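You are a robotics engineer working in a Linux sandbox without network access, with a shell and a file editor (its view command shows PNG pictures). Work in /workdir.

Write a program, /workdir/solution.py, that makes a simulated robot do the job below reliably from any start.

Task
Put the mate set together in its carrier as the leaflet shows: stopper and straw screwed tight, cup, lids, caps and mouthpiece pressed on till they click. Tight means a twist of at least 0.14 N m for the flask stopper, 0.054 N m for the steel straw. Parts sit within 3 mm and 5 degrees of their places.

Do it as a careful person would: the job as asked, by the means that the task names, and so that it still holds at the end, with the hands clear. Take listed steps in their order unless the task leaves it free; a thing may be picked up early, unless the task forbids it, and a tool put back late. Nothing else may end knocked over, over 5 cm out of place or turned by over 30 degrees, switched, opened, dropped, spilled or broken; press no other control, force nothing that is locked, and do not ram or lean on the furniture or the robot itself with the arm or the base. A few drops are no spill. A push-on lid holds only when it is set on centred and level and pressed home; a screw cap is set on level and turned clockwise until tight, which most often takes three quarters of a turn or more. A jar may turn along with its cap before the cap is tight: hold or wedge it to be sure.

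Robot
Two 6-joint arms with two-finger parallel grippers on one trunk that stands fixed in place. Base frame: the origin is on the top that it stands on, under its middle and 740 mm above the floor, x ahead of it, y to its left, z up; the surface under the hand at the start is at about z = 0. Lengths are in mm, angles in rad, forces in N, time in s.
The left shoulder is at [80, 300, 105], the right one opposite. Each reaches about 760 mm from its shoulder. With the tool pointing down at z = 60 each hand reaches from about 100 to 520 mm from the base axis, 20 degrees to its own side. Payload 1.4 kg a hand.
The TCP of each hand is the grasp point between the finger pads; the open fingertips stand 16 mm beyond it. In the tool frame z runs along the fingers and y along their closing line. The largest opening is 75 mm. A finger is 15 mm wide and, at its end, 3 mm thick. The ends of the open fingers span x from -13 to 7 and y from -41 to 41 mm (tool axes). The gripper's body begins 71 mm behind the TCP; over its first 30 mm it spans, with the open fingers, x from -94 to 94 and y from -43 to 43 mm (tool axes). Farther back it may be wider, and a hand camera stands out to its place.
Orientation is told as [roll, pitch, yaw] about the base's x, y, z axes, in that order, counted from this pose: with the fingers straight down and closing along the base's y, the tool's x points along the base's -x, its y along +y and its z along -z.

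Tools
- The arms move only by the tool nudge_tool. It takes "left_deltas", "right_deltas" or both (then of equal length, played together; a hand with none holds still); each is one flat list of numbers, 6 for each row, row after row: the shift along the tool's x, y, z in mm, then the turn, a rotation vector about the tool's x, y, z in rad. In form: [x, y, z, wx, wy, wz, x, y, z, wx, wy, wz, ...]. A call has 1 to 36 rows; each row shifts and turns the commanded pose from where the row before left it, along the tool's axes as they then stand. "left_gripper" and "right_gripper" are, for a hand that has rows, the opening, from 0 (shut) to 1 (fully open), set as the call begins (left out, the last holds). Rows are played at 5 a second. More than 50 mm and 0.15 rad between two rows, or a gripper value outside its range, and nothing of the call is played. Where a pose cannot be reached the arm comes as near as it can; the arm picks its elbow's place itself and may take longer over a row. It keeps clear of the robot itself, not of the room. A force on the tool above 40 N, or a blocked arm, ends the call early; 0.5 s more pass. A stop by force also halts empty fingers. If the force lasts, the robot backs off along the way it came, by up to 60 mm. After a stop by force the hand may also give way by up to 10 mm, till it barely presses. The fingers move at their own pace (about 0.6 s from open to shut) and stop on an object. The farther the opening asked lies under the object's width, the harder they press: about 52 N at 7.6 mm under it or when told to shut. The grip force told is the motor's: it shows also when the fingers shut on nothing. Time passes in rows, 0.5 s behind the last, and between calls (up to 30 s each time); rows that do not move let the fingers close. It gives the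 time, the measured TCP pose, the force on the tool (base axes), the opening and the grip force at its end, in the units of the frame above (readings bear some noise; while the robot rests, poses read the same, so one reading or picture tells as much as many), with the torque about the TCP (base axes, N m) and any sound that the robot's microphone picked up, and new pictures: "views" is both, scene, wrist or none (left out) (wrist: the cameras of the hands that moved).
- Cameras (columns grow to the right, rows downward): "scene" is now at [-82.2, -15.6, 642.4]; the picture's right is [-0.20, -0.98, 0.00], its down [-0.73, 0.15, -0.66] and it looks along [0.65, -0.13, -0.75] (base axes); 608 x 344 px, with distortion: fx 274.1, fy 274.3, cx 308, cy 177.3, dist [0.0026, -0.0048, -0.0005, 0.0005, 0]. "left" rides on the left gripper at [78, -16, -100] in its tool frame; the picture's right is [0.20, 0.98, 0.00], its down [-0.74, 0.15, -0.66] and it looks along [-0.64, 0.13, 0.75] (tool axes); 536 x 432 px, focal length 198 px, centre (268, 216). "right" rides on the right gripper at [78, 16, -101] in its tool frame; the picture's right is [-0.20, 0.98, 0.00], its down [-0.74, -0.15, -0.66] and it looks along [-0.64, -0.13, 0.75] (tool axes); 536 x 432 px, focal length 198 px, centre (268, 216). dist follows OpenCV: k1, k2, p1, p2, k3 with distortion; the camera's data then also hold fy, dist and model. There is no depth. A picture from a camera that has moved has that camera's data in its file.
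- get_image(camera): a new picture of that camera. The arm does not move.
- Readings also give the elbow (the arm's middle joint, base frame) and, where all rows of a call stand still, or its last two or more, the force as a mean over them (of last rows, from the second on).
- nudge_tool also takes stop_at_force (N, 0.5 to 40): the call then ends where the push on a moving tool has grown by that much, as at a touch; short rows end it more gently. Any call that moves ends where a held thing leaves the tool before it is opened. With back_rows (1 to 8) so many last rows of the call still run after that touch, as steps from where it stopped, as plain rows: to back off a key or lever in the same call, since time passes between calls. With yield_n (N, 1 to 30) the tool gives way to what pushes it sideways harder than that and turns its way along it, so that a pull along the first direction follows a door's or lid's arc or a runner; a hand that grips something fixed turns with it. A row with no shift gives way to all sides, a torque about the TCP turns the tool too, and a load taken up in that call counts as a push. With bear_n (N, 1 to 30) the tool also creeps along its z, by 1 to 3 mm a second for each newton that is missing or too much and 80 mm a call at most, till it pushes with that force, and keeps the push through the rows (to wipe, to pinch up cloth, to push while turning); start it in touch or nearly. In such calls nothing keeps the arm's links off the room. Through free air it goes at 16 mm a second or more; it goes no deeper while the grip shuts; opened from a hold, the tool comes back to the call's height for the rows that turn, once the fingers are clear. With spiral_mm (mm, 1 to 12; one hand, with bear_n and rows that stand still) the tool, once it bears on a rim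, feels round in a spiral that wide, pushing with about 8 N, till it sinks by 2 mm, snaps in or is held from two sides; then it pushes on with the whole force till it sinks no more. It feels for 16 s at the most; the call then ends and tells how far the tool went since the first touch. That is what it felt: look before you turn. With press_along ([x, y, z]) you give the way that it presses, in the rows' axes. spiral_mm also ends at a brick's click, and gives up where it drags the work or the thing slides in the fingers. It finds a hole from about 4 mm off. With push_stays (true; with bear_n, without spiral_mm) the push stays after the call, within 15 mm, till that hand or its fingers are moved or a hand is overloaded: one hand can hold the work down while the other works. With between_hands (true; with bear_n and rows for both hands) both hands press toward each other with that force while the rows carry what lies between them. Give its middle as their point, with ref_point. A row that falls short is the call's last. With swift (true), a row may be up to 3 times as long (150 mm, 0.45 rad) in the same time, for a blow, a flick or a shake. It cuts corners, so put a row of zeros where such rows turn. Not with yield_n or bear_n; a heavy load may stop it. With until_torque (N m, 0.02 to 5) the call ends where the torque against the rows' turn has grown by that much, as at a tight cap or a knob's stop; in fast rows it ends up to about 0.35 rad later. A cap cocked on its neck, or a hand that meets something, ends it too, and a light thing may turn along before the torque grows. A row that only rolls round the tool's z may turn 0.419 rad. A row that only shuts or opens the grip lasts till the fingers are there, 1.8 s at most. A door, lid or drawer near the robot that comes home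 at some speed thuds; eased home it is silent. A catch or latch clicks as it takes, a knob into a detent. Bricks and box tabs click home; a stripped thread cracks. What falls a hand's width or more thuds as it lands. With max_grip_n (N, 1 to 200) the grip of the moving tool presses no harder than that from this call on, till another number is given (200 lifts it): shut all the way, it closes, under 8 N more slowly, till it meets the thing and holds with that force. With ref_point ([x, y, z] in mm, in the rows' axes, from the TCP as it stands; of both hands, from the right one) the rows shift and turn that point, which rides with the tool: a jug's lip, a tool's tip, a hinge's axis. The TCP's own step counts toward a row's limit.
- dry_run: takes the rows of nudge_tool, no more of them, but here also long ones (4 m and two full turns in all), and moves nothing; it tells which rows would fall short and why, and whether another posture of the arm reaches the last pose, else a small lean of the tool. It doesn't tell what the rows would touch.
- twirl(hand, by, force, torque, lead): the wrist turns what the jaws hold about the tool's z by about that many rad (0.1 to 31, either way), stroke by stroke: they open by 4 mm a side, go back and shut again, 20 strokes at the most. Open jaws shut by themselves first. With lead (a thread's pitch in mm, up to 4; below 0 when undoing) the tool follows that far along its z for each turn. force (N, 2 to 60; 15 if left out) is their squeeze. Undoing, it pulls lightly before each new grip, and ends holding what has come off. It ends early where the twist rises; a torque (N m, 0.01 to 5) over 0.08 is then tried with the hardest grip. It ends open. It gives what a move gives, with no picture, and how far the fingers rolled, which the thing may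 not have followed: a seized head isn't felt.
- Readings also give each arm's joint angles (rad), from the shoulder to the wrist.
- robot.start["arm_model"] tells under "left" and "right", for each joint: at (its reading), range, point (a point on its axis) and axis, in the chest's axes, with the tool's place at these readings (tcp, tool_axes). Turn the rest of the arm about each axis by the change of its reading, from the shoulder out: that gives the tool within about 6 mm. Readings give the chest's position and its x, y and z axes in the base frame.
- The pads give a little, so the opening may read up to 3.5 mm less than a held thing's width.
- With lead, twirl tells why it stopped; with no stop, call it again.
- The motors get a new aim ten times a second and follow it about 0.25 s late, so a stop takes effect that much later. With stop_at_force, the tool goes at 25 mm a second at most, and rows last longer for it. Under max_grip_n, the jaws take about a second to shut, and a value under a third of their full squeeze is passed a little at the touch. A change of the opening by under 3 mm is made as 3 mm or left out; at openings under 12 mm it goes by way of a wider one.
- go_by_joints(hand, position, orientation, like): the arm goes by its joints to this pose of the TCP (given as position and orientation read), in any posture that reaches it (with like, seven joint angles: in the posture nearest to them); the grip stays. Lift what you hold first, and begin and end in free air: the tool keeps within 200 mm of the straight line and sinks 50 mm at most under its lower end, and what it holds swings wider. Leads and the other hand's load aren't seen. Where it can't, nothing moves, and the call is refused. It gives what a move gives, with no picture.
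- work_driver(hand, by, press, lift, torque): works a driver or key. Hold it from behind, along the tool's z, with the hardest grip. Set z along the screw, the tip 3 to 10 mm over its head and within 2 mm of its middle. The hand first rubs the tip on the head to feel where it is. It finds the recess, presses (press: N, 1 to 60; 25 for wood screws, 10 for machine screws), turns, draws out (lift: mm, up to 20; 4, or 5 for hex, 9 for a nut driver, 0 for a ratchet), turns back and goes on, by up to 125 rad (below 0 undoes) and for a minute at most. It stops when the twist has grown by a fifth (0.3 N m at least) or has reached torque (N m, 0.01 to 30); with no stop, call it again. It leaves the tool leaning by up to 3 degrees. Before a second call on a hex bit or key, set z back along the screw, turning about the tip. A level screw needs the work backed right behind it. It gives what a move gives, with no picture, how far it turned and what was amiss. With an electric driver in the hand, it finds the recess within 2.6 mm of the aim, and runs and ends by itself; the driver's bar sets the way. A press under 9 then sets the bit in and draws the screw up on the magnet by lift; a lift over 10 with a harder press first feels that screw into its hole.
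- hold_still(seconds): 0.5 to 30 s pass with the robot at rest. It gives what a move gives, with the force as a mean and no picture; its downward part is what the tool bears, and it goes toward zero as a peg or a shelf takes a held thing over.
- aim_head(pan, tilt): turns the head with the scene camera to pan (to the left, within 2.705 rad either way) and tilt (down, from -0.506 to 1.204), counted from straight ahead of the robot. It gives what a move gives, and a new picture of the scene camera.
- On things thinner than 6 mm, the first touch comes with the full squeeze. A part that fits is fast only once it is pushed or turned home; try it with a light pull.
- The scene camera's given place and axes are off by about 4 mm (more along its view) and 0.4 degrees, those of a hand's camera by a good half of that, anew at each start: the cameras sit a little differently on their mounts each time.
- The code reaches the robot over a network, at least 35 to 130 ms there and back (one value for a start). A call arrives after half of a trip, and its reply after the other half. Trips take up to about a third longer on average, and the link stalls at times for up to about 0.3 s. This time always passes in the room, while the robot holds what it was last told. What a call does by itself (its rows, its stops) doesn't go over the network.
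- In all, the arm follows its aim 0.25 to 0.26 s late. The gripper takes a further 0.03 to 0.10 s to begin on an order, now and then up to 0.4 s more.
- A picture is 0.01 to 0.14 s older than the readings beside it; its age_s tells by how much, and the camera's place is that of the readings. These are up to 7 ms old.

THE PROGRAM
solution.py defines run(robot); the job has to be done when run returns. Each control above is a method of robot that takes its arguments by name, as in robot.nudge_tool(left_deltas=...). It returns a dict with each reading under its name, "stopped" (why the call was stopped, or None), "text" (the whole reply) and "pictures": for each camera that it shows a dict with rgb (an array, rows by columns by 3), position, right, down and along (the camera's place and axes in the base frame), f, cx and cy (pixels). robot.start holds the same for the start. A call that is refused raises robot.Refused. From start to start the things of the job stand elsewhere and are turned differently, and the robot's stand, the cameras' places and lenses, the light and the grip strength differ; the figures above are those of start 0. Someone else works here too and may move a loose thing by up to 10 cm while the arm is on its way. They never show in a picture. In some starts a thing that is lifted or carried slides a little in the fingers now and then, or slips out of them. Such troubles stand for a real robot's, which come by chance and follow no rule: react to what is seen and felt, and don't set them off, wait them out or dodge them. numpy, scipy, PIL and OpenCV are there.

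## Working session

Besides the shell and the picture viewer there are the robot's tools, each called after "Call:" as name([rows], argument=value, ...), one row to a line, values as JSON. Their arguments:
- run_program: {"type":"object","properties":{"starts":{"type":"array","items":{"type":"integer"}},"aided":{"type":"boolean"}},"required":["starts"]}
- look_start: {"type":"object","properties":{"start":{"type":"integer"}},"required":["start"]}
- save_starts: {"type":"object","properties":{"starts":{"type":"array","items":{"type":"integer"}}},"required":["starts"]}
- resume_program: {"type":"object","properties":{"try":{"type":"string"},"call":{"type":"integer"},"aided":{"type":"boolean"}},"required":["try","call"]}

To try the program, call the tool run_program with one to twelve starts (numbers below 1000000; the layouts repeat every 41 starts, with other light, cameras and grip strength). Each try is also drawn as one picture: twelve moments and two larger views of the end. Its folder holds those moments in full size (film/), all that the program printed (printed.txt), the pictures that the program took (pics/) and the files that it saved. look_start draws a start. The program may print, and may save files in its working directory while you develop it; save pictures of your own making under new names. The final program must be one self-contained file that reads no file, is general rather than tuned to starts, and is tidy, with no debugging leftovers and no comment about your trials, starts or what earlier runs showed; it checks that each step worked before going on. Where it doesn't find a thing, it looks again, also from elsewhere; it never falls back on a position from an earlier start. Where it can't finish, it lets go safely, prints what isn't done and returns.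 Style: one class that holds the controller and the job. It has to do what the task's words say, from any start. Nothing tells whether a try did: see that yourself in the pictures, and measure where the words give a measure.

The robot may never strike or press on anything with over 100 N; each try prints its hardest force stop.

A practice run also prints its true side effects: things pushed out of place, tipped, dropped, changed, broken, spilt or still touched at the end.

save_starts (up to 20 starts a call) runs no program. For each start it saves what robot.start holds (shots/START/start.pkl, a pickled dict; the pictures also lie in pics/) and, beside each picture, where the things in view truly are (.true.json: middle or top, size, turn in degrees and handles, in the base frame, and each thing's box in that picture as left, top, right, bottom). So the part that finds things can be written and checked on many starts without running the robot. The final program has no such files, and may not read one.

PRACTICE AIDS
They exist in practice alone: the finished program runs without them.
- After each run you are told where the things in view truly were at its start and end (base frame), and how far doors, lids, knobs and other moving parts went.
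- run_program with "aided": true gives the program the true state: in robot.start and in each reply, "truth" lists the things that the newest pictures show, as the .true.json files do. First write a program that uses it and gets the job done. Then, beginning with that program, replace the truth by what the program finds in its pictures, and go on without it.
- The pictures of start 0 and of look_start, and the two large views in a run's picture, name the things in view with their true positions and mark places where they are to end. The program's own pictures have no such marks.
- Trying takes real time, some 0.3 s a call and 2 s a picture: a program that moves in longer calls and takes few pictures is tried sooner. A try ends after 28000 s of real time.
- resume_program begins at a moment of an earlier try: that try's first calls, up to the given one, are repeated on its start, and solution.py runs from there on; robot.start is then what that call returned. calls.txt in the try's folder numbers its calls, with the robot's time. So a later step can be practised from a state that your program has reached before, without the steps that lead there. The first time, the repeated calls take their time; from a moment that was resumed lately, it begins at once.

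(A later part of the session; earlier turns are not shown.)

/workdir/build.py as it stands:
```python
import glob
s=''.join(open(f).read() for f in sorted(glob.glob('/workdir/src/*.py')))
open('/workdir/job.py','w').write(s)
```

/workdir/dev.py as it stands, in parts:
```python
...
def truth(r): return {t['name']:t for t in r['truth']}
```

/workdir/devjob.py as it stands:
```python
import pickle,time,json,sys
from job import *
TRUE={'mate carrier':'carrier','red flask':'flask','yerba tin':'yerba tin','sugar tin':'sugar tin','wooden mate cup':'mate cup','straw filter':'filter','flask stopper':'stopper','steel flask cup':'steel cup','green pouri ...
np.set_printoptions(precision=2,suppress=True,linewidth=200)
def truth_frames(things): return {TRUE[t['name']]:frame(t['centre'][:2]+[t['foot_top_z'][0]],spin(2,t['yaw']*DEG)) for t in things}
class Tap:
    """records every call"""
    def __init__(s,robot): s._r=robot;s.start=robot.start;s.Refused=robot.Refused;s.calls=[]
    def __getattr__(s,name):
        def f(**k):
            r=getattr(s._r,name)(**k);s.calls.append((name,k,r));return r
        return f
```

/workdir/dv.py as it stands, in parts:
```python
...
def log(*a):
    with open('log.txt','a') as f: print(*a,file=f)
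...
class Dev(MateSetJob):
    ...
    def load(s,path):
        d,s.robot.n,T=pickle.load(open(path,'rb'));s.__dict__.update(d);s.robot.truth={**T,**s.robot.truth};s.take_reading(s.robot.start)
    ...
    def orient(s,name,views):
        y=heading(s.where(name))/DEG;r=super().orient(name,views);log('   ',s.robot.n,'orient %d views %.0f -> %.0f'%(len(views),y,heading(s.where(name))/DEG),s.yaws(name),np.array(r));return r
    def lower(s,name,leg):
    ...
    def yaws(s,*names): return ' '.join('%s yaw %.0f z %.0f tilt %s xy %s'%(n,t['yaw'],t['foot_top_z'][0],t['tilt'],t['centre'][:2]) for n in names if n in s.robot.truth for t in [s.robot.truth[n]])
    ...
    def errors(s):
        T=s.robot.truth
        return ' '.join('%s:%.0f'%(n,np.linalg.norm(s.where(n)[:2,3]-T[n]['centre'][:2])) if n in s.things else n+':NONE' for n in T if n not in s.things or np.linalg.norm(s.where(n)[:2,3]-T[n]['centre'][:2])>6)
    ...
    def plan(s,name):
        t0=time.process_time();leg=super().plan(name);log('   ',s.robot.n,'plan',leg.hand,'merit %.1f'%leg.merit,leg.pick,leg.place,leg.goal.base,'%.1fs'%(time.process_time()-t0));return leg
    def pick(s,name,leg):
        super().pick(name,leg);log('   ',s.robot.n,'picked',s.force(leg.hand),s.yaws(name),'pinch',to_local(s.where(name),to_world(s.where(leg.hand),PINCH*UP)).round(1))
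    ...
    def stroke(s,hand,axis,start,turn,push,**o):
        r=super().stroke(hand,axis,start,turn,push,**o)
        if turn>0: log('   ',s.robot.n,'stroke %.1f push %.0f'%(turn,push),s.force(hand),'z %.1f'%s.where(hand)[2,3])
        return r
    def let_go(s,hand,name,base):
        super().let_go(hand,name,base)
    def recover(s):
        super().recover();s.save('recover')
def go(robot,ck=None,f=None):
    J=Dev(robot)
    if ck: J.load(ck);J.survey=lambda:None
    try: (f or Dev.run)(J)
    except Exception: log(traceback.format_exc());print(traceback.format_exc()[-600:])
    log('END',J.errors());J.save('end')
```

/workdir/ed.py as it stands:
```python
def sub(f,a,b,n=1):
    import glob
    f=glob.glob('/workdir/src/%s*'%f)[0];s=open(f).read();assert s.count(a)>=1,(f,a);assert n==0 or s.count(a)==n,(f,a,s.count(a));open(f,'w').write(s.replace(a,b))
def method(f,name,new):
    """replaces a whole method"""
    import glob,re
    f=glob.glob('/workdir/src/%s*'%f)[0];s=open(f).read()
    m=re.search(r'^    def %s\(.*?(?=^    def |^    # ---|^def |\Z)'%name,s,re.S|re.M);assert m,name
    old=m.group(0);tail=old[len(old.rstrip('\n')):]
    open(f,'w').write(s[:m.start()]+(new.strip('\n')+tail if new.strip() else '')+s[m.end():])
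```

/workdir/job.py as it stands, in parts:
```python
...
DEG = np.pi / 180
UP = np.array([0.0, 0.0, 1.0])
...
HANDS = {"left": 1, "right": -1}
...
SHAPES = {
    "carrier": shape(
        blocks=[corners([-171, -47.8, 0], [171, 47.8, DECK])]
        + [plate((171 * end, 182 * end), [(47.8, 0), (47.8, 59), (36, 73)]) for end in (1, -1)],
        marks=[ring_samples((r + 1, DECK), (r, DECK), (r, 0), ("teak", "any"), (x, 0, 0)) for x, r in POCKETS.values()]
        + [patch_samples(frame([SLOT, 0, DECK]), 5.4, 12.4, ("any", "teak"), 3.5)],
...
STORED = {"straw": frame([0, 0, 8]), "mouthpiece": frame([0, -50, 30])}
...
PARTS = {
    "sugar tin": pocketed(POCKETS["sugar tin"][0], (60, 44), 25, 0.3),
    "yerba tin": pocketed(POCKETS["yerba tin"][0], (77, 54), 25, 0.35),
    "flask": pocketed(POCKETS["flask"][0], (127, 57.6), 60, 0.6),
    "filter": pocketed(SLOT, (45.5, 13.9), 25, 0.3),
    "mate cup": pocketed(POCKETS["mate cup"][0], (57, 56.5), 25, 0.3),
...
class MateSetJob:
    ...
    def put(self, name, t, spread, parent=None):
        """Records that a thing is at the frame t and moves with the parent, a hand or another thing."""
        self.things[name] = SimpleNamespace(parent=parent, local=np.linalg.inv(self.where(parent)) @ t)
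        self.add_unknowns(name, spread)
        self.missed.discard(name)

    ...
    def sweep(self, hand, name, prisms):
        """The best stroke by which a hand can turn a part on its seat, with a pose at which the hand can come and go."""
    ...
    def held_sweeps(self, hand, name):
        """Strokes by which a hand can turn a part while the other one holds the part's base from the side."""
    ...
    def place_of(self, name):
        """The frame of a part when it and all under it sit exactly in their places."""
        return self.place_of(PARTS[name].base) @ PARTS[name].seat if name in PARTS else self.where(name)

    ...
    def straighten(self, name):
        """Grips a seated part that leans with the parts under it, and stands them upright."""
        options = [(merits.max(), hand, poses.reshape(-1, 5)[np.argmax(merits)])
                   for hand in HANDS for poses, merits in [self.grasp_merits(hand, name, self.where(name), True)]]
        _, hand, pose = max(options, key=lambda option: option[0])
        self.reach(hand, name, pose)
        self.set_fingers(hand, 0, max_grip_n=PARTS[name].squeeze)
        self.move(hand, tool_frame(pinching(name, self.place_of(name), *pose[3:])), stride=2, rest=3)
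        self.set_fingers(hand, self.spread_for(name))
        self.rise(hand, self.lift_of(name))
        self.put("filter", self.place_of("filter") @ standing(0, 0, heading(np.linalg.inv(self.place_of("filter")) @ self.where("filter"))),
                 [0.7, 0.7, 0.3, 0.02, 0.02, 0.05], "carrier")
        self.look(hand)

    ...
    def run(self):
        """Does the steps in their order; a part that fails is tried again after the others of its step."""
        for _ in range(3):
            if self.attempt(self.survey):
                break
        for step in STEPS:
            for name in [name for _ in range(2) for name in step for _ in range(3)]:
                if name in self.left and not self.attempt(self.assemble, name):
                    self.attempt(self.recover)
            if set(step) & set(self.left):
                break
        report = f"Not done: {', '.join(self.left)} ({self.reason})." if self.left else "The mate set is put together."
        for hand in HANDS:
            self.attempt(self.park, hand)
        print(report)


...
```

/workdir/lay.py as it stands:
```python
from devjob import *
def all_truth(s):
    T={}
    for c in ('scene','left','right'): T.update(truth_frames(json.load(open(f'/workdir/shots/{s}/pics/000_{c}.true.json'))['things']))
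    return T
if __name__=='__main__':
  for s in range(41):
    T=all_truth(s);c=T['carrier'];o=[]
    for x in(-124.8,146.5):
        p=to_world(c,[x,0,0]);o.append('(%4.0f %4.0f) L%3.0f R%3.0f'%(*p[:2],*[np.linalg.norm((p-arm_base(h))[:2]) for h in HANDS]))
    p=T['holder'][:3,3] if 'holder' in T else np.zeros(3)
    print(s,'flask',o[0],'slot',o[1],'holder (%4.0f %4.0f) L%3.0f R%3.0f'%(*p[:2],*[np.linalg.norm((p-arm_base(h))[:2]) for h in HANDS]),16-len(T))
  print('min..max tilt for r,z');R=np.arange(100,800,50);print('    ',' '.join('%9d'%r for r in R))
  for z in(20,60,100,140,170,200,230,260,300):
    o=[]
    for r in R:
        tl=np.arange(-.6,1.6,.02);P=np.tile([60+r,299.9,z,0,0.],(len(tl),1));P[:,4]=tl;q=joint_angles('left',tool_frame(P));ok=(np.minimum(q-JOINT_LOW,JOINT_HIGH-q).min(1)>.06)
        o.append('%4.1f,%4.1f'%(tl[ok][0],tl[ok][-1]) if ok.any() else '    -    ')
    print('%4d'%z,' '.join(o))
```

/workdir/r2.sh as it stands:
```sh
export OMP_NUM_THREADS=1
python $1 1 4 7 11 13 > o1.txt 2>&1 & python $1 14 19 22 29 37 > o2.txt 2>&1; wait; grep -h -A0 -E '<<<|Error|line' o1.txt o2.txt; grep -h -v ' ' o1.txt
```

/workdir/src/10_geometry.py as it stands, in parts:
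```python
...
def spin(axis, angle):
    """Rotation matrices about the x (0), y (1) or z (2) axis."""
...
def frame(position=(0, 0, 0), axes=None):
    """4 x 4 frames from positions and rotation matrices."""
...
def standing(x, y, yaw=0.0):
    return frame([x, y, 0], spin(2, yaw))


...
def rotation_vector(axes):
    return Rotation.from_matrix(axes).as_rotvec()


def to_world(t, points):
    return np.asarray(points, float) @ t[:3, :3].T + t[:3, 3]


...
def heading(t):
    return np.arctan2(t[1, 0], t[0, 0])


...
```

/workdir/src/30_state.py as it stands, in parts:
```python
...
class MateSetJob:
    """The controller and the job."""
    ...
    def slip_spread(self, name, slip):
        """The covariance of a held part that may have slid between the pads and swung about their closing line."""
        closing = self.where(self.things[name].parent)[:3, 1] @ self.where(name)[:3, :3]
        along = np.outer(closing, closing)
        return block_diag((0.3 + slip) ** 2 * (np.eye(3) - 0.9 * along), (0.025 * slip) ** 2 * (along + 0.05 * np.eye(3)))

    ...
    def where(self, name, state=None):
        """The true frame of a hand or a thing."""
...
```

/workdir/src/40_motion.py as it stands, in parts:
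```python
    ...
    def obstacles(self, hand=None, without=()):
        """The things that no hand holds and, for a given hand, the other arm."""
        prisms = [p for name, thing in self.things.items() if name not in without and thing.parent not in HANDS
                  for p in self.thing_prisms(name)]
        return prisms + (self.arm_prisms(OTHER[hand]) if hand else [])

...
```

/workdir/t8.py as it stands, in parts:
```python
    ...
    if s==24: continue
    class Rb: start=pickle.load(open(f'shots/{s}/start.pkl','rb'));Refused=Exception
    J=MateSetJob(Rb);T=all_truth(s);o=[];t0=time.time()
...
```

```bash
cd /workdir; python - <<'E'
from ed import *
sub('60','''        self.put("filter", self.place_of("filter") @ standing(0, 0, heading(np.linalg.inv(self.place_of("filter")) @ self.where("filter"))),
                 [0.7, 0.7, 0.3, 0.02, 0.02, 0.05], "carrier")
''','''        t = self.where("filter")
        self.put("filter", frame(t[:3, 3], spin(2, heading(t))), [0.7, 0.7, 0.3, 0.02, 0.02, 0.05], "carrier")
''')
sub('80','''            if set(step) & set(self.left):
                break
''','''            if set(step) & set(self.left) - self.fastened:
                break
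''')
s=open('dv.py').read()
s=s.replace("s.yaws(name),np.array(r));return r","s.yaws(name))")
s=s.replace("""    def let_go(s,hand,name,base):
        super().let_go(hand,name,base)
""","""    def slip_spread(s,name,slip):
        s.slip=slip;return super().slip_spread(name,slip)
    def check_load(s,name,cameras):
        g=np.linalg.inv(s.where(cameras[0]))@s.where(name)
        try: super().check_load(name,cameras)
        except Setback: log('   ',s.robot.n,'LOST',name,s.yaws(name));raise
        d=np.linalg.inv(s.where(cameras[0])@g)@s.where(name);T=s.robot.truth.get(name);t=s.where(name)
        c=to_world(t,[0,0,SHAPES[name].height/2]);e=np.r_[c[:2]-T['centre'][:2],c[2]-np.mean(T['foot_top_z'])]
        lean=np.arccos(min(1,t[2,2]))/DEG
        if s.slip>1 or np.linalg.norm(d[:3,3])>2 or abs(T['tilt']-lean)>2.5: log('   ',s.robot.n,'SLIP?',name,s.slip,'moved',d[:3,3].round(1),'turn %.1f'%(np.linalg.norm(rotation_vector(d[:3,:3]))/DEG),'err',e.round(1),'lean %.1f true %s'%(lean,T['tilt']))
    def straighten(s,name):
        log('   ',s.robot.n,'STRAIGHTEN',(s.where(name)-s.place_of(name))[:2,3].round(1),s.yaws('straw'));super().straighten(name);log('   ',s.robot.n,'straightened',(s.where(name)-s.place_of(name))[:2,3].round(1),s.yaws('straw'))
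    def attempt(s,action,*a):
        r=super().attempt(action,*a)
        if not r and action.__name__!='assemble': log(s.robot.n,'FAILED',action.__name__,s.reason)
        return r
    def swing(s,*a,**k):
        s.quiet=True
        try: return super().swing(*a,**k)
        finally: s.quiet=False
""")
s=s.replace("if turn>0: log","if not s.quiet: log")
s=s.replace("log('END',J.errors());","log('END',J.errors(),'| left',J.left,'|',' '.join('%s t%s'%(n,t['tilt']) for n,t in J.robot.truth.items() if t['tilt']>1));")
open('dv.py','w').write(s)
E
python build.py
cat > t6.py <<'E'
from lay import *
for s in map(int,sys.argv[1:]):
    if s==24: continue
    class Rb: start=pickle.load(open(f'shots/{s}/start.pkl','rb'));Refused=Exception
    J=MateSetJob(Rb);T=all_truth(s);o=[];t0=time.time()
    for n,t in T.items():
        if n not in STORED: J.put(n,t,[1]*6)
    if 'holder' in T:
        for n in STORED: J.put(n,T['holder']@STORED[n],[1]*6,'holder')
    for n,p in PARTS.items():
        w=''
        if n in J.things:
          for k in range(3):
            try: leg=J.plan(n)
            except Setback: w+='FAIL';break
            w+='%s%.0f/%.0f'%(leg.hand[0].upper(),leg.pick[4]*10,leg.merit)
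            if leg.goal is p: break
            w+='>';J.put(n,leg.goal.seat,[1]*6)
        J.put(n,J.where(p.base)@p.seat@frame(p.rest*(p.fit=='screw')*UP),[1]*6,p.base)
        if p.fit=='screw':
            prisms=J.obstacles(without=[n,p.base]);S=[J.sweep(h,n,prisms) for h in HANDS]+[x for h in HANDS if p.base=='flask' for x in J.held_sweeps(h,n)]
            b=max(S,key=lambda x:x.merit);w+='(%s%.1f%s)'%(b.hand[0],b.turn,'h' if b.hold is not None else '' if n=='straw' else 'WEDGE')
        o.append(n[:1]+n.split()[-1][:2]+':'+w)
    print(s,' '.join(o),'%.0fs'%(time.time()-t0),flush=True)
E
export OMP_NUM_THREADS=1; (python t6.py $(seq 0 20) > o1.txt 2>&1 & python t6.py $(seq 21 40) > o2.txt 2>&1; wait); cat o1.txt o2.txt
```

```text
0 sti:R4/14 yti:L3/14 ffl:L8/13 ffi:R3/13 mcu:R3/13 sst:R4/13(r2.0) sst:L5/14(r1.6h) yli:R2/13 gli:L2/14>R5/12 scu:R5/14 mmo:R9/9 yca:R2/14 gca:R4/13 6s
1 sti:R3/14 yti:L7/12 ffl:L6/14 ffi:L6/6 mcu:R5/13 sst:R3/13(r2.0) sst:R6/14(r1.6h) yli:R3/13 gli:R6/12 scu:L8/13 mmo:R4/13 yca:R3/14 gca: 6s
2 sti:R4/14 yti:L3/14 ffl:L6/14 ffi:L4/13 mcu:R7/7 sst:L8/11(l2.0) sst:L6/13(r1.6h) yli:L5/13 gli:L5/12 scu:L7/13 mmo:L9/9 yca:R5/12 gca:L4/13 7s
3 sti:R5/13 yti:L2/11 ffl:L6/14 ffi:R3/13 mcu:L3/14 sst:R4/13(r2.0) sst:R6/13(l1.6h) yli:R4/13 gli:L2/10 scu:L8/13 mmo:R9/7 yca:R2/14 gca:R5/13 4s
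4 sti:R3/13 yti:R4/14 ffl:L6/14 ffi:R3/14 mcu:R3/13 sst:R3/13(l2.0) sst:L6/13(r1.6h) yli:R5/12 gli:L5/12 scu:L6/14 mmo:R4/12 yca:L2/14 gca:L4/13 4s
5 sti:R3/14 yti:L7/13 ffl:L11/12 ffi:R3/13 mcu:R3/14 sst:R3/13(r2.0) sst:R5/13(r0.8h) yli:R1/13 gli:R7/10 scu:FAIL mmo:R4/13 yca:FAIL gca:R6/12 3s
6 sti: yti:L3/14 ffl:L6/14 ffi:R3/13 mcu:R3/14 sst:R5/12(r2.0) sst:L5/14(r1.6h) yli:R2/14 gli:L7/11 scu:L5/14 mmo:R5/12 yca:R2/14 gca:L6/11 4s
7 sti:R3/14 yti:L3/14 ffl:L9/12 ffi:R3/13 mcu:R3/14 sst:R3/13(r2.0) sst:L5/13(l1.2h) yli:L2/14 gli:L1/13 scu:L5/14>R8/13 mmo:R4/11 yca:R2/14 gca:R4/13 4s
8 sti:R3/14 yti:L3/14 ffl:L6/14 ffi:R3/14 mcu:R3/14 sst:R5/12(l2.0) sst:L6/14(r1.6h) yli:R2/14 gli:L5/13 scu:R5/14 mmo:R6/11 yca:R2/14 gca:L4/13 5s
9 sti: yti:L3/14 ffl:L7/14 ffi:R3/13 mcu:R9/11>L3/14 sst:R5/12(r2.0) sst:R5/14(r1.6h) yli:R1/13 gli:L6/8 scu:L6/14 mmo:R5/12 yca:R2/14 gca:L6/12 6s
10 sti:R5/13 yti:L1/12 ffl:L6/14 ffi: mcu:L3/14 sst:R5/12(r2.0) sst:R5/14(l1.6h) yli:R2/13 gli:L2/8 scu:L6/14 mmo:R5/12 yca:R2/14 gca:L7/10 4s
11 sti:R3/14 yti:L5/13 ffl:L6/14 ffi:R3/13 mcu:R3/13 sst:R3/13(r2.0) sst:R5/13(r1.6h) yli: gli:L2/14>R5/12 scu:R5/14 mmo:R4/13 yca:R7/11 gca:R4/12 6s
12 sti:R3/14 yti:R3/13 ffl:R6/6 ffi:R3/13 mcu:R3/14 sst:R5/12(r2.0) sst:L5/14>R7/13(r0.4WEDGE) yli:L8/9 gli:L8/9 scu:FAIL mmo:R6/11 yca:FAIL gca:L8/5 6s
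13 sti:R3/14 yti:L4/13 ffl:R8/13 ffi:R3/14 mcu:R3/14 sst:R4/13(l2.0) sst:L5/14>R5/14(r1.4h) yli:L4/13 gli:L5/12 scu:R9/5 mmo:R4/13 yca:R2/14 gca:L5/13 6s
14 sti: yti:L3/14 ffl:L6/14 ffi:R3/14 mcu:R4/13 sst:R5/12(r2.0) sst:L5/14(l1.6h) yli:R2/14 gli:L7/7 scu:L5/14 mmo:R5/12 yca:R2/13 gca:L7/11 4s
15 sti:R7/12 yti:L3/14 ffl:L6/14 ffi:R3/13 mcu:R3/13 sst:R3/13(r2.0) sst:L5/14(l1.6h) yli:R4/13 gli:L2/12 scu:L6/13 mmo:R4/13 yca:R2/14 gca:L2/11 5s
16 sti:R3/14 yti:L3/14 ffl:L6/14 ffi:R4/13 mcu:L3/14 sst:R3/13(r2.0) sst:L5/13(l1.2h) yli:R2/14 gli:L1/14 scu:L5/14>R7/13 mmo:R4/13 yca:R2/14 gca:L2/9 4s
17 sti:R3/14 yti:L3/14 ffl:L6/14 ffi:R3/13 mcu:R1/11 sst:R4/12(l2.0) sst:R6/13(r1.2h) yli:R2/14 gli:L5/12 scu:L9/9 mmo:R5/12 yca:R4/13 gca:L4/13 3s
18 sti:R3/14 yti:L4/14 ffl:R6/14 ffi:R3/14 mcu:L3/13 sst:R3/13(l2.0) sst:(l1.4h) yli:R2/14 gli:L5/12 scu:L7/13 mmo:R4/13 yca: gca:L4/12 4s
19 sti:R3/14 yti:L5/13 ffl:L9/13 ffi:R4/13 mcu:R8/7 sst:R3/13(l2.0) sst:L5/13>R6/13(r0.8h) yli:R7/10 gli:L6/12 scu:FAIL mmo:R4/13 yca:R2/14 gca:L7/12 5s
20 sti:R3/14 yti:R3/14 ffl:L10/12 ffi:R3/13 mcu:R3/14 sst:R4/13(l2.0) sst:R5/13(r1.2h) yli:R7/8 gli:L7/12 scu:R7/13 mmo:R5/12 yca:R3/13 gca:L7/12 4s
21 sti:R3/14 yti:L3/14 ffl:L7/13 ffi:R3/13 mcu:R3/14 sst:R3/13(r2.0) sst:L5/14(l1.6h) yli:L2/14 gli:L7/6 scu:L9/12 mmo:L7/10 yca:R2/14 gca:L2/11 5s
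22 sti:R3/14 yti:L3/14 ffl:L6/14 ffi:L3/13 mcu:R3/14 sst:R3/13(r2.0) sst:L5/14(l1.6h) yli:R2/14 gli:L8/7 scu:L6/13 mmo:R4/13 yca:L3/13 gca:L2/9 4s
23 sti:R3/13 yti:L7/13 ffl:R6/14 ffi:R6/12 mcu:R3/13 sst:R3/13(r2.0) sst:R6/13(r1.2h) yli:FAIL gli:L4/13>R6/11 scu:L8/13 mmo:R4/13 yca:R2/14 gca:R5/6 4s
25 sti:R5/13 yti:L6/13 ffl:L9/13 ffi:R3/13 mcu:R3/13 sst:R4/13(l2.0) sst:R5/13(r1.4h) yli:R2/14 gli:L5/13 scu:R6/13 mmo:R5/12 yca:R2/14 gca:L4/13 5s
26 sti:L3/14 yti:L3/14 ffl:L6/14 ffi:R3/14 mcu:R3/14 sst:R3/13(r2.0) sst:L5/13(l1.6h) yli:R2/13 gli:L2/10 scu:R9/12 mmo:R4/13 yca:R3/13 gca:R6/11 4s
27 sti:R3/14 yti:R4/13 ffl:L7/14 ffi:L4/13 mcu:R3/13 sst:R4/13(l2.0) sst:L7/13(r1.6h) yli:R2/13 gli:L5/13 scu:R6/13 mmo:R4/13 yca:R2/14 gca:L4/13 4s
28 sti:R3/14 yti:L3/14 ffl:L7/14 ffi:L3/14 mcu:R3/14 sst:R4/12(l2.0) sst:L7/13(r1.0h) yli:R3/13 gli:L5/12 scu:L7/13 mmo:R5/12 yca:R2/14 gca:L4/13 3s
29 sti:R3/14 yti:L4/14 ffl:L6/14 ffi:R3/13 mcu:R5/12 sst:R3/13(r2.0) sst:R5/13(r1.6h) yli:R2/13 gli:R6/12 scu:L6/14 mmo:R4/8 yca:R2/14 gca:R4/12 5s
30 sti:L3/14 yti:L7/12 ffl:L5/14 ffi:R3/14 mcu:R3/14 sst:R3/13(r2.0) sst:R8/13(l0.8h) yli:R2/13 gli:L1/14 scu:L5/14>R8/13 mmo:R4/13 yca:R2/14 gca:R4/13 3s
31 sti:R3/14 yti:L7/12 ffl:L6/14 ffi:R8/8 mcu:R4/13 sst:R3/12(l1.8) sst:L5/14(l1.6h) yli:R2/14 gli:L6/12 scu:L6/14 mmo:R4/12 yca:R2/14 gca:L4/12 4s
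32 sti:R4/13 yti:R3/13 ffl:R6/14 ffi:R3/14 mcu:R3/14 sst:R3/13(r2.0) sst:R5/14(r1.0h) yli:R2/13 gli:L2/14>R6/12 scu:R9/12 mmo:R4/13 yca:R2/14 gca:R6/12 3s
33 sti:R4/14 yti:L3/14 ffl:L6/14 ffi:L3/14 mcu:R6/10 sst:R6/12(l2.0) sst:L6/13(l1.6h) yli:R2/14 gli:L8/9 scu:L7/13 mmo:R6/11 yca:R2/14 gca:L4/13 5s
34 sti:R3/14 yti:R6/12 ffl:L11/12 ffi:R3/13 mcu:R3/14 sst:R3/13(r2.0) sst:R5/13(r1.2h) yli:R5/12 gli:L7/12 scu:FAIL mmo:R4/12 yca:FAIL gca:R7/11 4s
35 sti:R3/13 yti:L3/13 ffl:L6/14 ffi: mcu:R6/11 sst:R7/11(l2.0) sst:(r1.6h) yli:R2/14 gli: scu:L6/14 mmo:R7/10 yca:R3/13 gca:L5/12 3s
36 sti:R3/14 yti:FAIL ffl:FAIL ffi:R4/13 mcu:L3/13 sst:L5/12(l2.0) sst:R5/14(r1.6h) yli:R2/14 gli:L5/13 scu:L6/14 mmo:R6/11 yca:L2/14 gca:L4/13 5s
37 sti:R3/14 yti:L4/14 ffl:L5/14 ffi:L3/13 mcu:R3/14 sst:R3/13(r2.0) sst:L6/13(l0.8h) yli:R2/14 gli:L1/13 scu:L5/14>R9/12 mmo:R4/13 yca:R3/14 gca:L6/12>R6/12 5s
38 sti:R3/14 yti:L3/14 ffl:L6/14 ffi: mcu:R3/14 sst:R5/12(l2.0) sst:L6/13(r1.6h) yli:R3/14 gli:L5/13 scu:L7/13 mmo:R6/11 yca:R2/13 gca:L4/13 4s
39 sti:R3/14 yti:L3/14 ffl:L6/14 ffi:R3/14 mcu:R7/10 sst:R5/12(l2.0) sst:R5/13(r1.6h) yli:R2/14 gli:L5/12 scu:L8/12 mmo:R5/12 yca:R2/14 gca:L7/11 4s
40 sti:R4/14 yti:L3/14 ffl:L6/14 ffi:R3/13 mcu:R3/13 sst:R3/13(r2.0) sst:L5/14(r1.6h) yli:R2/13 gli:L2/14>R5/12 scu:L6/14 mmo:R4/13 yca:R2/14 gca:L2/14>R4/13 6s
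```

```bash
cd /workdir
cat t2.py | head -30; ./r2.sh t5.py 2>&1 | head -30
```

```text
from replay import *
ORDER=['carrier','flask','leaflet','holder','yerba tin','sugar tin','mate cup','green lid','yellow lid','stopper','green cap','yellow cap','steel cup','filter']
def load(s):
    D=pickle.load(open(f'runs/009_start{s}/log.pkl','rb'))
    class Rb: start=D['start'];Refused=Exception
    J=MateSetJob(Rb)
    T={}
    for e in D['log']: T.update(truth_frames(e['r'].get('truth',[])))
    return D,J,T
if __name__=='__main__':
  for s in map(int,sys.argv[1:]):
    D,J,T=load(s);views=[];t0=time.time()
    for e in D['log']:
        J.take_reading(e['r'])
        if e['tag']=='start':
            for h in HANDS:
                v=J.view_from(h,e['r']['pictures'][h]);J.absorb(v,h,J.fit(v,h))
        if e['tag']!='wrist': views.append(J.view_from('scene',e['r']['pictures']['scene']))
    views=views[3:]+views[:3]
    o=[]
    for n in ORDER:
        t1=time.time();c=J.candidates(n,views)
        errs=[(sc,np.linalg.norm(t[:2,3]-T[n][:2,3]),wrapped(heading(t)-heading(T[n]),np.pi if n=='filter' else 2*np.pi)/DEG) for sc,t in c]
        print(s,'%-10s'%n,'%.1fs'%(time.time()-t1),' '.join('%.2f/%.0f'%e[:2]+('/%.0f'%e[2] if SHAPES[n].blocks else '') for e in errs[:4]),'' if errs and errs[0][1]<15 else '<<<<')
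        if c: J.put(n,c[0][1],[4,4,.05,0,0,.05*(len(SHAPES[n].blocks)>0)])
    print(time.time()-t0)
bash: line 320: ./r2.sh: Permission denied
```

```bash
cd /workdir; bash r2.sh t5.py 2>&1 | head -30; grep -h err o1.txt o2.txt; cat > solution.py <<'E'
import sys,os
os.environ['OMP_NUM_THREADS']='1'
sys.path.insert(0,'/workdir')
from dv import *
def run(robot): go(robot)
E
```

```text
4 A sugar tin  0.98/298 0.93/5 0.87/347 <<<<
--
11 A yellow lid 0.54/333 0.16/1582 0.13/454 <<<<
--
14 A sugar tin  0.92/375 0.83/167 0.78/7 <<<<
--
14 A yellow lid 0.66/310 0.55/374 0.22/274 <<<<
--
19 A sugar tin  0.88/162 0.82/413 0.82/419 <<<<
--
19 B sugar tin  0.83/165 0.80/5 0.40/35 <<<<
--
19 B yellow cap 0.71/147 0.48/299 0.37/247 <<<<
--
37 A green lid  0.59/320 0.56/3 0.20/176 <<<<
16.298819303512573
15.424540758132935
15.702226638793945
16.2032253742218
16.64633011817932
1 err 1.7 2.7 1.9 1.4 1.5 1.9 3.0 2.1 1.7 2.4 1.9 2.6 3.0 1.9 1.4 1.9
4 err 3.4 3.5 4.2 4.1 4.1 4.2 2.9 2.4 5.4 4.4 4.1 3.5 4.0 3.9 4.1 3.0
7 err 2.1 4.5 4.7 4.4 4.4 4.5 3.0 4.3 3.1 3.9 3.7 4.6 3.3 4.4 4.0 2.7
11 err 1.3 1.3 1.5 0.8 0.8 0.6 1.6 0.9 0.8 1.0 1.5 1.3 1.6 2.0 0.9 0.5
13 err 0.4 0.6 0.5 0.4 4.8 0.8 0.7 1.0 1.1 1.3 1.1 1.1 1.6 0.7 1.7 1.0
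14 err 1.9 3.5 4.5 3.6 3.6 2.7 2.8 2.3 3.8 5.2 3.4 3.1 3.1 1.7 2.9 2.1
19 err 2.7 4.3 4.7 4.4 4.3 4.7 3.3 162.4 5.1 2.2 5.5 3.7 3.5 146.8 4.1 3.3
22 err 1.9 2.0 3.3 3.2 3.2 3.2 2.8 3.7 2.7 3.1 2.8 3.3 2.7 1.7 3.1 2.5
29 err 1.8 1.2 1.3 2.2 2.0 2.6 1.1 2.8 2.7 1.5 2.0 1.8 1.2 3.1 2.0 2.0
37 err 0.5 0.3 0.3 0.2 0.1 0.3 1.7 1.0 0.5 0.5 1.0 1.1 1.0 0.3 1.0 0.7
```

```bash
cd /workdir; (for i in $(seq 1 400); do echo $(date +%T) $(free -m | awk '/Mem/{print $3}') $(pgrep -fc python); sleep 15; done > mem.txt 2>&1 &)
```

```text
(no output)
```

Call:
run_program(starts=[1,2,3,8,9,10], aided=true)

```text
start 1: the program ran to its end; ended at 1924 s after 825 calls; force stops 0; side effects: none; picture: runs/025_start1/film.png
truly, at the start (base frame, mm): mate carrier middle [290.0, -52.0, 37.0], turned 178.0 degrees; red flask middle [443.0, 326.0, 93.0], turned -100.0 degrees; yerba tin middle [436.0, 413.0, 50.0], turned -22.0 degrees; sugar tin middle [413.0, -471.0, 39.0], turned 109.0 degrees; wooden mate cup middle [583.0, -323.0, 44.0], turned 77.0 degrees; straw filter middle [515.0, -51.0, 26.0], turned 78.0 degrees; flask stopper middle [363.0, 211.0, 16.0], turned 170.0 degrees; steel flask cup middle [531.0, 311.0, 27.0], turned 159.0 degrees; green pouring lid middle [232.0, 263.0, 21.0], turned -69.0 degrees; yellow pouring lid middle [278.0, -162.0, 21.0], turned -72.0 degrees; yellow spout cap middle [523.0, -211.0, 9.0], turned 69.0 degrees; steel straw middle [455.0, -323.0, 72.0], turned -88.0 degrees; blue mouthpiece middle [456.0, -373.0, 42.0], turned -88.0 degrees; straw holder middle [455.0, -323.0, 20.0], turned 2.0 degrees; leaflet middle [667.0, -40.0, 133.0], turned -89.0 degrees
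truly, at the end (base frame, mm): mate carrier middle [290.0, -52.0, 37.0], turned 178.0 degrees; red flask middle [413.0, -57.0, 107.0], turned -151.0 degrees; yerba tin middle [335.0, -53.0, 64.0], turned -23.0 degrees; sugar tin middle [266.0, -52.0, 53.0], turned -175.0 degrees; wooden mate cup middle [198.0, -49.0, 58.0], turned 141.0 degrees; straw filter middle [144.0, -46.0, 40.0], turned -3.0 degrees; steel flask cup middle [413.0, -57.0, 198.0], turned 113.0 degrees; green pouring lid middle [335.0, -53.0, 128.0], turned -101.0 degrees; green spout cap middle [335.0, -53.0, 145.0], turned 147.0 degrees; yellow pouring lid middle [266.0, -52.0, 106.0], turned -65.0 degrees; yellow spout cap middle [266.0, -52.0, 123.0], turned 108.0 degrees; steel straw middle [144.0, -46.0, 122.0], turned -4.0 degrees; blue mouthpiece middle [144.0, -46.0, 185.0], turned -2.0 degrees
The mate set is put together.

start 2: the program ran to its end; ended at 2483 s after 1083 calls; force stops 0; side effects: none; picture: runs/025_start2/film.png
truly, at the start (base frame, mm): mate carrier middle [359.0, 87.0, 37.0], turned 101.0 degrees; red flask middle [374.0, 616.0, 93.0], turned -114.0 degrees; yerba tin middle [186.0, 478.0, 50.0], turned 75.0 degrees; sugar tin middle [386.0, -353.0, 39.0], turned 52.0 degrees; wooden mate cup middle [554.0, -199.0, 44.0], turned -176.0 degrees; straw filter middle [523.0, 55.0, 26.0], turned -117.0 degrees; flask stopper middle [216.0, 382.0, 16.0], turned -63.0 degrees; steel flask cup middle [519.0, 513.0, 27.0], turned 150.0 degrees; green pouring lid middle [374.0, 417.0, 21.0], turned 155.0 degrees; green spout cap middle [509.0, 163.0, 9.0], turned 48.0 degrees; yellow pouring lid middle [290.0, -212.0, 21.0], turned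 120.0 degrees; yellow spout cap middle [604.0, -263.0, 9.0], turned 150.0 degrees; steel straw middle [403.0, -193.0, 72.0], turned -83.0 degrees; blue mouthpiece middle [409.0, -243.0, 42.0], turned -83.0 degrees; straw holder middle [403.0, -193.0, 20.0], turned 7.0 degrees; leaflet middle [670.0, 147.0, 133.0], turned -91.0 degrees
truly, at the end (base frame, mm): mate carrier middle [359.0, 87.0, 37.0], turned 101.0 degrees; red flask middle [383.0, -34.0, 107.0], turned 150.0 degrees; yerba tin middle [367.0, 42.0, 64.0], turned -19.0 degrees; sugar tin middle [353.0, 111.0, 53.0], turned 116.0 degrees; wooden mate cup middle [342.0, 177.0, 58.0], turned -140.0 degrees; straw filter middle [331.0, 231.0, 40.0], turned -80.0 degrees; steel flask cup middle [383.0, -34.0, 198.0], turned 80.0 degrees; green pouring lid middle [367.0, 42.0, 128.0], turned 73.0 degrees; green spout cap middle [367.0, 42.0, 145.0], turned 24.0 degrees; yellow pouring lid middle [353.0, 111.0, 106.0], turned 144.0 degrees; yellow spout cap middle [353.0, 111.0, 123.0], turned 166.0 degrees; steel straw middle [331.0, 231.0, 122.0], turned -7.0 degrees; blue mouthpiece middle [331.0, 231.0, 185.0], turned -38.0 degrees
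The mate set is put together.

start 3: the program ran to its end; ended at 1770 s after 798 calls; force stops 0; side effects: none; picture: runs/025_start3/film.png
truly, at the start (base frame, mm): mate carrier middle [198.0, 5.0, 37.0], turned -101.0 degrees; red flask middle [377.0, 179.0, 93.0], turned -144.0 degrees; yerba tin middle [476.0, 186.0, 50.0], turned 151.0 degrees; sugar tin middle [607.0, -330.0, 39.0], turned -83.0 degrees; wooden mate cup middle [354.0, -86.0, 44.0], turned -97.0 degrees; straw filter middle [461.0, -186.0, 26.0], turned -174.0 degrees; flask stopper middle [469.0, -135.0, 16.0], turned -109.0 degrees; steel flask cup middle [373.0, 413.0, 27.0], turned 161.0 degrees; green pouring lid middle [547.0, 366.0, 21.0], turned 98.0 degrees; green spout cap middle [371.0, 97.0, 9.0], turned 152.0 degrees; yellow pouring lid middle [551.0, -508.0, 21.0], turned -58.0 degrees; yellow spout cap middle [421.0, -437.0, 9.0], turned 142.0 degrees; steel straw middle [361.0, -218.0, 72.0], turned -67.0 degrees; blue mouthpiece middle [380.0, -264.0, 42.0], turned -67.0 degrees; straw holder middle [361.0, -218.0, 20.0], turned 23.0 degrees; leaflet middle [663.0, 26.0, 133.0], turned -85.0 degrees
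truly, at the end (base frame, mm): mate carrier middle [198.0, 5.0, 37.0], turned -101.0 degrees; red flask middle [221.0, 126.0, 107.0], turned -171.0 degrees; yerba tin middle [208.0, 50.0, 64.0], turned 50.0 degrees; sugar tin middle [194.0, -20.0, 53.0], turned -16.0 degrees; wooden mate cup middle [180.0, -86.0, 58.0], turned -75.0 degrees; straw filter middle [170.0, -138.0, 40.0], turned -102.0 degrees; steel flask cup middle [221.0, 126.0, 198.0], turned 93.0 degrees; green pouring lid middle [208.0, 50.0, 128.0], turned 8.0 degrees; green spout cap middle [208.0, 50.0, 145.0], turned 167.0 degrees; yellow pouring lid middle [194.0, -20.0, 106.0], turned 17.0 degrees; yellow spout cap middle [194.0, -20.0, 123.0], turned -134.0 degrees; steel straw middle [170.0, -138.0, 122.0], turned -4.0 degrees; blue mouthpiece middle [170.0, -138.0, 185.0], turned -41.0 degrees
The mate set is put together.

start 8: the program ran to its end; ended at 2465 s after 1168 calls; force stops 0; side effects: none; picture: runs/025_start8/film.png
truly, at the start (base frame, mm): mate carrier middle [203.0, 35.0, 37.0], turned 123.0 degrees; red flask middle [422.0, 260.0, 93.0], turned -59.0 degrees; yerba tin middle [304.0, 301.0, 50.0], turned -163.0 degrees; sugar tin middle [504.0, -372.0, 39.0], turned -63.0 degrees; wooden mate cup middle [445.0, -45.0, 44.0], turned 116.0 degrees; straw filter middle [264.0, -374.0, 26.0], turned 167.0 degrees; flask stopper middle [418.0, 380.0, 16.0], turned -129.0 degrees; steel flask cup middle [395.0, 154.0, 27.0], turned 24.0 degrees; green pouring lid middle [529.0, 511.0, 21.0], turned 30.0 degrees; green spout cap middle [428.0, 476.0, 9.0], turned 105.0 degrees; yellow pouring lid middle [401.0, -368.0, 21.0], turned 66.0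 degrees; yellow spout cap middle [323.0, -323.0, 9.0], turned 88.0 degrees; steel straw middle [437.0, -205.0, 72.0], turned -77.0 degrees; blue mouthpiece middle [448.0, -253.0, 42.0], turned -77.0 degrees; straw holder middle [437.0, -205.0, 20.0], turned 13.0 degrees
truly, at the end (base frame, mm): mate carrier middle [203.0, 35.0, 37.0], turned 123.0 degrees; red flask middle [269.0, -70.0, 107.0], turned -121.0 degrees; yerba tin middle [229.0, -4.0, 64.0], turned 134.0 degrees; sugar tin middle [190.0, 55.0, 53.0], turned 16.0 degrees; wooden mate cup middle [154.0, 113.0, 58.0], turned 160.0 degrees; straw filter middle [125.0, 158.0, 40.0], turned -59.0 degrees; steel flask cup middle [269.0, -70.0, 198.0], turned -14.0 degrees; green pouring lid middle [229.0, -4.0, 128.0], turned -57.0 degrees; green spout cap middle [229.0, -4.0, 145.0], turned 16.0 degrees; yellow pouring lid middle [190.0, 55.0, 106.0], turned 160.0 degrees; yellow spout cap middle [190.0, 55.0, 123.0], turned 174.0 degrees; steel straw middle [125.0, 158.0, 122.0], turned 12.0 degrees; blue mouthpiece middle [445.0, -252.0, 42.0], turned -89.0 degrees
Not done: mouthpiece (the mouthpiece does not go into its place).

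start 9: the program ran to its end; ended at 1997 s after 913 calls; force stops 0; side effects: none; picture: runs/025_start9/film.png
truly, at the start (base frame, mm): mate carrier middle [279.0, -69.0, 37.0], turned 4.0 degrees; red flask middle [533.0, 65.0, 93.0], turned -115.0 degrees; yerba tin middle [408.0, 236.0, 50.0], turned -62.0 degrees; wooden mate cup middle [636.0, -511.0, 44.0], turned 38.0 degrees; straw filter middle [263.0, -274.0, 26.0], turned -156.0 degrees; flask stopper middle [371.0, -259.0, 16.0], turned -10.0 degrees; steel flask cup middle [311.0, 64.0, 27.0], turned -27.0 degrees; green pouring lid middle [196.0, 320.0, 21.0], turned 100.0 degrees; green spout cap middle [593.0, 181.0, 9.0], turned 29.0 degrees; yellow pouring lid middle [160.0, -226.0, 21.0], turned -145.0 degrees; yellow spout cap middle [393.0, -321.0, 9.0], turned -71.0 degrees; steel straw middle [365.0, -495.0, 72.0], turned -91.0 degrees; blue mouthpiece middle [364.0, -545.0, 42.0], turned -91.0 degrees; leaflet middle [615.0, -228.0, 133.0], turned -90.0 degrees; straw holder middle [365.0, -495.0, 20.0], turned -1.0 degrees
truly, at the end (base frame, mm): mate carrier middle [279.0, -69.0, 37.0], turned 4.0 degrees; red flask middle [154.0, -79.0, 107.0], turned -169.0 degrees; yerba tin middle [232.0, -74.0, 64.0], turned -101.0 degrees; sugar tin middle [303.0, -68.0, 53.0], turned 112.0 degrees; wooden mate cup middle [371.0, -62.0, 58.0], turned 46.0 degrees; steel flask cup middle [154.0, -79.0, 198.0], turned -60.0 degrees; green pouring lid middle [232.0, -74.0, 128.0], turned 48.0 degrees; green spout cap middle [232.0, -74.0, 145.0], turned -70.0 degrees; yellow pouring lid middle [303.0, -68.0, 106.0], turned -91.0 degrees; yellow spout cap middle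 [303.0, -68.0, 123.0], turned -24.0 degrees; steel straw middle [424.0, -58.0, 122.0], turned -17.0 degrees; blue mouthpiece middle [424.0, -58.0, 185.0], turned -20.0 degrees; straw holder middle [364.0, -494.0, 20.0], turned -1.0 degrees
The mate set is put together.

start 10: the program ran to its end; ended at 703 s after 270 calls; force stops 0; side effects: none; picture: runs/025_start10/film.png
truly, at the start (base frame, mm): mate carrier middle [271.0, 17.0, 37.0], turned -20.0 degrees; red flask middle [546.0, 304.0, 93.0], turned 93.0 degrees; yerba tin middle [180.0, 316.0, 50.0], turned -66.0 degrees; sugar tin middle [606.0, -416.0, 39.0], turned -177.0 degrees; wooden mate cup middle [181.0, -149.0, 44.0], turned -83.0 degrees; flask stopper middle [402.0, -187.0, 16.0], turned -20.0 degrees; steel flask cup middle [394.0, 181.0, 27.0], turned 63.0 degrees; green pouring lid middle [468.0, 491.0, 21.0], turned -60.0 degrees; green spout cap middle [464.0, 242.0, 9.0], turned 174.0 degrees; yellow pouring lid middle [245.0, -370.0, 21.0], turned 138.0 degrees; yellow spout cap middle [336.0, -167.0, 9.0], turned -3.0 degrees; steel straw middle [356.0, -307.0, 72.0], turned -81.0 degrees; blue mouthpiece middle [364.0, -356.0, 42.0], turned -81.0 degrees; straw holder middle [356.0, -307.0, 20.0], turned 9.0 degrees; leaflet middle [594.0, -39.0, 133.0], turned -89.0 degrees
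truly, at the end (base frame, mm): mate carrier middle [271.0, 17.0, 37.0], turned -20.0 degrees; red flask middle [154.0, 60.0, 107.0], turned 27.0 degrees; yerba tin middle [229.0, 33.0, 64.0], turned -137.0 degrees; sugar tin middle [295.0, 9.0, 53.0], turned -112.0 degrees; wooden mate cup middle [357.0, -15.0, 58.0], turned -63.0 degrees; straw filter middle [214.0, -436.0, 26.0], turned 121.0 degrees; flask stopper middle [402.0, -187.0, 16.0], turned -20.0 degrees; steel flask cup middle [394.0, 181.0, 27.0], turned 63.0 degrees; green pouring lid middle [468.0, 491.0, 21.0], turned -60.0 degrees; green spout cap middle [464.0, 242.0, 9.0], turned 174.0 degrees; yellow pouring lid middle [245.0, -370.0, 21.0], turned 138.0 degrees; yellow spout cap middle [336.0, -167.0, 9.0], turned -3.0 degrees; steel straw middle [356.0, -307.0, 72.0], turned -81.0 degrees; blue mouthpiece middle [364.0, -356.0, 42.0], turned -81.0 degrees; straw holder middle [356.0, -307.0, 20.0], turned 9.0 degrees
Not done: filter, straw, stopper, yellow lid, green lid, steel cup, mouthpiece, yellow cap, green cap (the filter is not where it was).
```

```bash
cd /workdir; sort -k2 -n mem.txt | tail -2; for s in 1 2 3 8 9 10; do echo == $s; grep -h -E 'SETBACK|FAILED|SLIP|LOST|relocated|STRAIGHT|straightened|END|survey|Trace|Error|out of reach' runs/025_start$s/log.txt | sed 's/^ *//' | cut -c1-170 | head -24; done
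```

```text
04:05:36 1699 25
03:58:50 1704 25
== 1
survey 
CK survey call 25 85s wait 43 cpu 21 t 71 rss 304
END  | left [] | 
== 2
25 relocated flask by 94 flask yaw -114 z 0 tilt 0 xy [374.0, 616.0] [374.4 619.2]
survey filter:NONE
CK survey call 38 104s wait 67 cpu 22 t 115 rss 328
225 SETBACK filter : the filter is not to be found | filter:NONE | missed set()
256 SETBACK filter : the filter is not where it was | filter:632 | missed {'yellow cap', 'filter'}
258 !! {'right hand out of reach, approached as far as the arm can': 'row 6 (row 6: joint 4 at its end (1 is at the shoulder); short by 5.0 mm and 0.0 rad)'}
290 SETBACK filter : the filter is not where it was | filter:632 | missed {'filter'}
292 !! {'right hand out of reach, approached as far as the arm can': 'row 6 (row 6: joint 4 at its end (1 is at the shoulder); short by 7.0 mm and 0.0 rad)'}
343 SLIP? mate cup 3 moved [ 3.3  1.2 -1.5] turn 7.0 err [ 1.3 -1.5 -1.7] lean 5.3 true 7
346 SLIP? mate cup 3 moved [4.1 3.6 1.7] turn 3.3 err [ 2.   1.  -0.6] lean 4.5 true 4
410 relocated filter by 635 filter yaw -117 z 0 tilt 0 xy [523.0, 55.0] [524.67  56.67]
436 SLIP? filter 0.3 moved [-0.5 -0.2  2.4] turn 0.8 err [ 1.9  1.  -1. ] lean 0.8 true 1
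1011 SLIP? green cap 3 moved [ 0.2 -0.4 -0.6] turn 6.4 err [ 0.9  2.4 -0.4] lean 6.4 true 0
1027 !! {'right hand out of reach, approached as far as the arm can': 'row 32 (row 32: the arm would meet the other arm; short by 13.0 mm and 0.035 rad)'}
1027 SETBACK green cap : the right hand was stopped on its way |  | missed set()
1028 !! {'right hand out of reach, approached as far as the arm can': 'row 1 (row 1: the arm would meet the other arm; short by 6.0 mm and 0.0 rad)'}
1031 SLIP? green cap 0.3 moved [ 0.6 -0.3  0.5] turn 0.2 err [ 1.2  2.2 -1.1] lean 1.2 true 4
1034 SLIP? green cap 0.3 moved [0.1 0.2 0.1] turn 0.6 err [ 1.   3.4 -1.3] lean 0.3 true 3
END  | left [] | 
== 3
survey 
CK survey call 25 93s wait 44 cpu 22 t 71 rss 305
182 SLIP? filter 7 moved [-0.4 -0.2 -1.9] turn 6.5 err [1.7 0.2 0.8] lean 2.0 true 2
223 SLIP? mate cup 3 moved [ 0.1  0.5 -4.8] turn 0.1 err [1.2 0.6 1.1] lean 1.2 true 1
238 SLIP? mate cup 3 moved [ 0.  -0.1 -3.8] turn 1.9 err [1.7 0.4 0.4] lean 1.7 true 2
606 SETBACK steel cup : the steel cup is not where it was |  | missed {'steel cup'}
624 SLIP? steel cup 0.3 moved [1.4 1.1 3.5] turn 0.5 err [0.5 2.6 3.6] lean 0.8 true 1
785 SLIP? green cap 3 moved [-0.4 -0.  -0.5] turn 5.8 err [ 0.5  0.8 -0.9] lean 6.2 true 1
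END  | left [] | 
== 8
survey 
CK survey call 25 85s wait 41 cpu 21 t 68 rss 305
514 SETBACK yellow lid : no clear way for the right hand |  | missed set()
694 SETBACK mouthpiece : no clear way for the right hand |  | missed set()
734 SETBACK mouthpiece : no clear way for the right hand |  | missed set()
748 SLIP? mouthpiece 3 moved [-0.4  0.3 -0. ] turn 1.3 err [ 1.   3.4 -0.2] lean 1.6 true 0
769 SETBACK mouthpiece : no clear way for the right hand |  | missed set()
894 SETBACK mouthpiece : no clear way for the right hand |  | missed set()
932 SETBACK mouthpiece : no clear way for the right hand | holder:6 | missed set()
1008 FAILED set_down the mouthpiece does not go into its place
1074 SETBACK mouthpiece : no clear way for the right hand |  | missed set()
1141 FAILED set_down the mouthpiece does not go into its place
END  | left ['mouthpiece'] | 
== 9
23 relocated holder by 1 holder yaw -1 z 0 tilt 0 xy [365.0, -495.0] [ 365.67 -495.  ]
survey 
CK survey call 23 87s wait 40 cpu 20 t 64 rss 289
306 SLIP? mate cup 0.3 moved [ 0. -0.  0.] turn 0.0 err [10.5  1.8 27.2] lean 2.7 true 0
309 SLIP? mate cup 7 moved [ -3.8  -2.4 -26.5] turn 3.3 err [1.8 7.5 0.8] lean 3.4 true 3
313 SLIP? mate cup 3 moved [-7.  -2.8 -1.1] turn 0.8 err [-0.2  0.3 -0.2] lean 1.1 true 1
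327 SETBACK mate cup : the mate cup is not where it was | mate cup:94 | missed {'mate cup'}
331 relocated mate cup by 95 mate cup yaw 61 z 0 tilt 0 xy [321.0, 256.0] [321.25 256.58]
890 SLIP? green cap 3 moved [0.3 0.1 0.1] turn 1.4 err [ 0.9  0.4 -0.6] lean 2.0 true 0
END  | left [] | 
== 10
survey filter:645
CK survey call 25 95s wait 42 cpu 22 t 71 rss 304
160 SETBACK filter : no clear way for the right hand | filter:648 | missed set()
168 SETBACK filter : no clear way for the right hand | filter:648 | missed {'filter'}
181 SETBACK filter : no clear way for the left hand | filter:648 | missed {'filter'}
185 relocated filter by 97 filter yaw 121 z 0 tilt 0 xy [214.0, -436.0] [ 54.  101.4]
188 SETBACK mate cup : the mate cup is not where it was | mate cup:72 filter:561 | missed {'green lid', 'mate cup'}
192 relocated mate cup by 70 mate cup yaw -82 z 0 tilt 0 xy [162.0, -81.0] [161.85 -82.61]
246 SETBACK filter : no clear way for the left hand | filter:561 | missed set()
252 SETBACK filter : the filter is not where it was | filter:561 | missed {'filter'}
256 relocated filter by 16 filter yaw 121 z 0 tilt 0 xy [214.0, -436.0] [38.67 95.78]
266 SETBACK filter : the filter is not where it was | filter:560 | missed {'filter'}
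END filter:560 | left ['filter', 'straw', 'stopper', 'yellow lid', 'green lid', 'steel cup', 'mouthpiece', 'yellow cap', 'green cap'] | 
```

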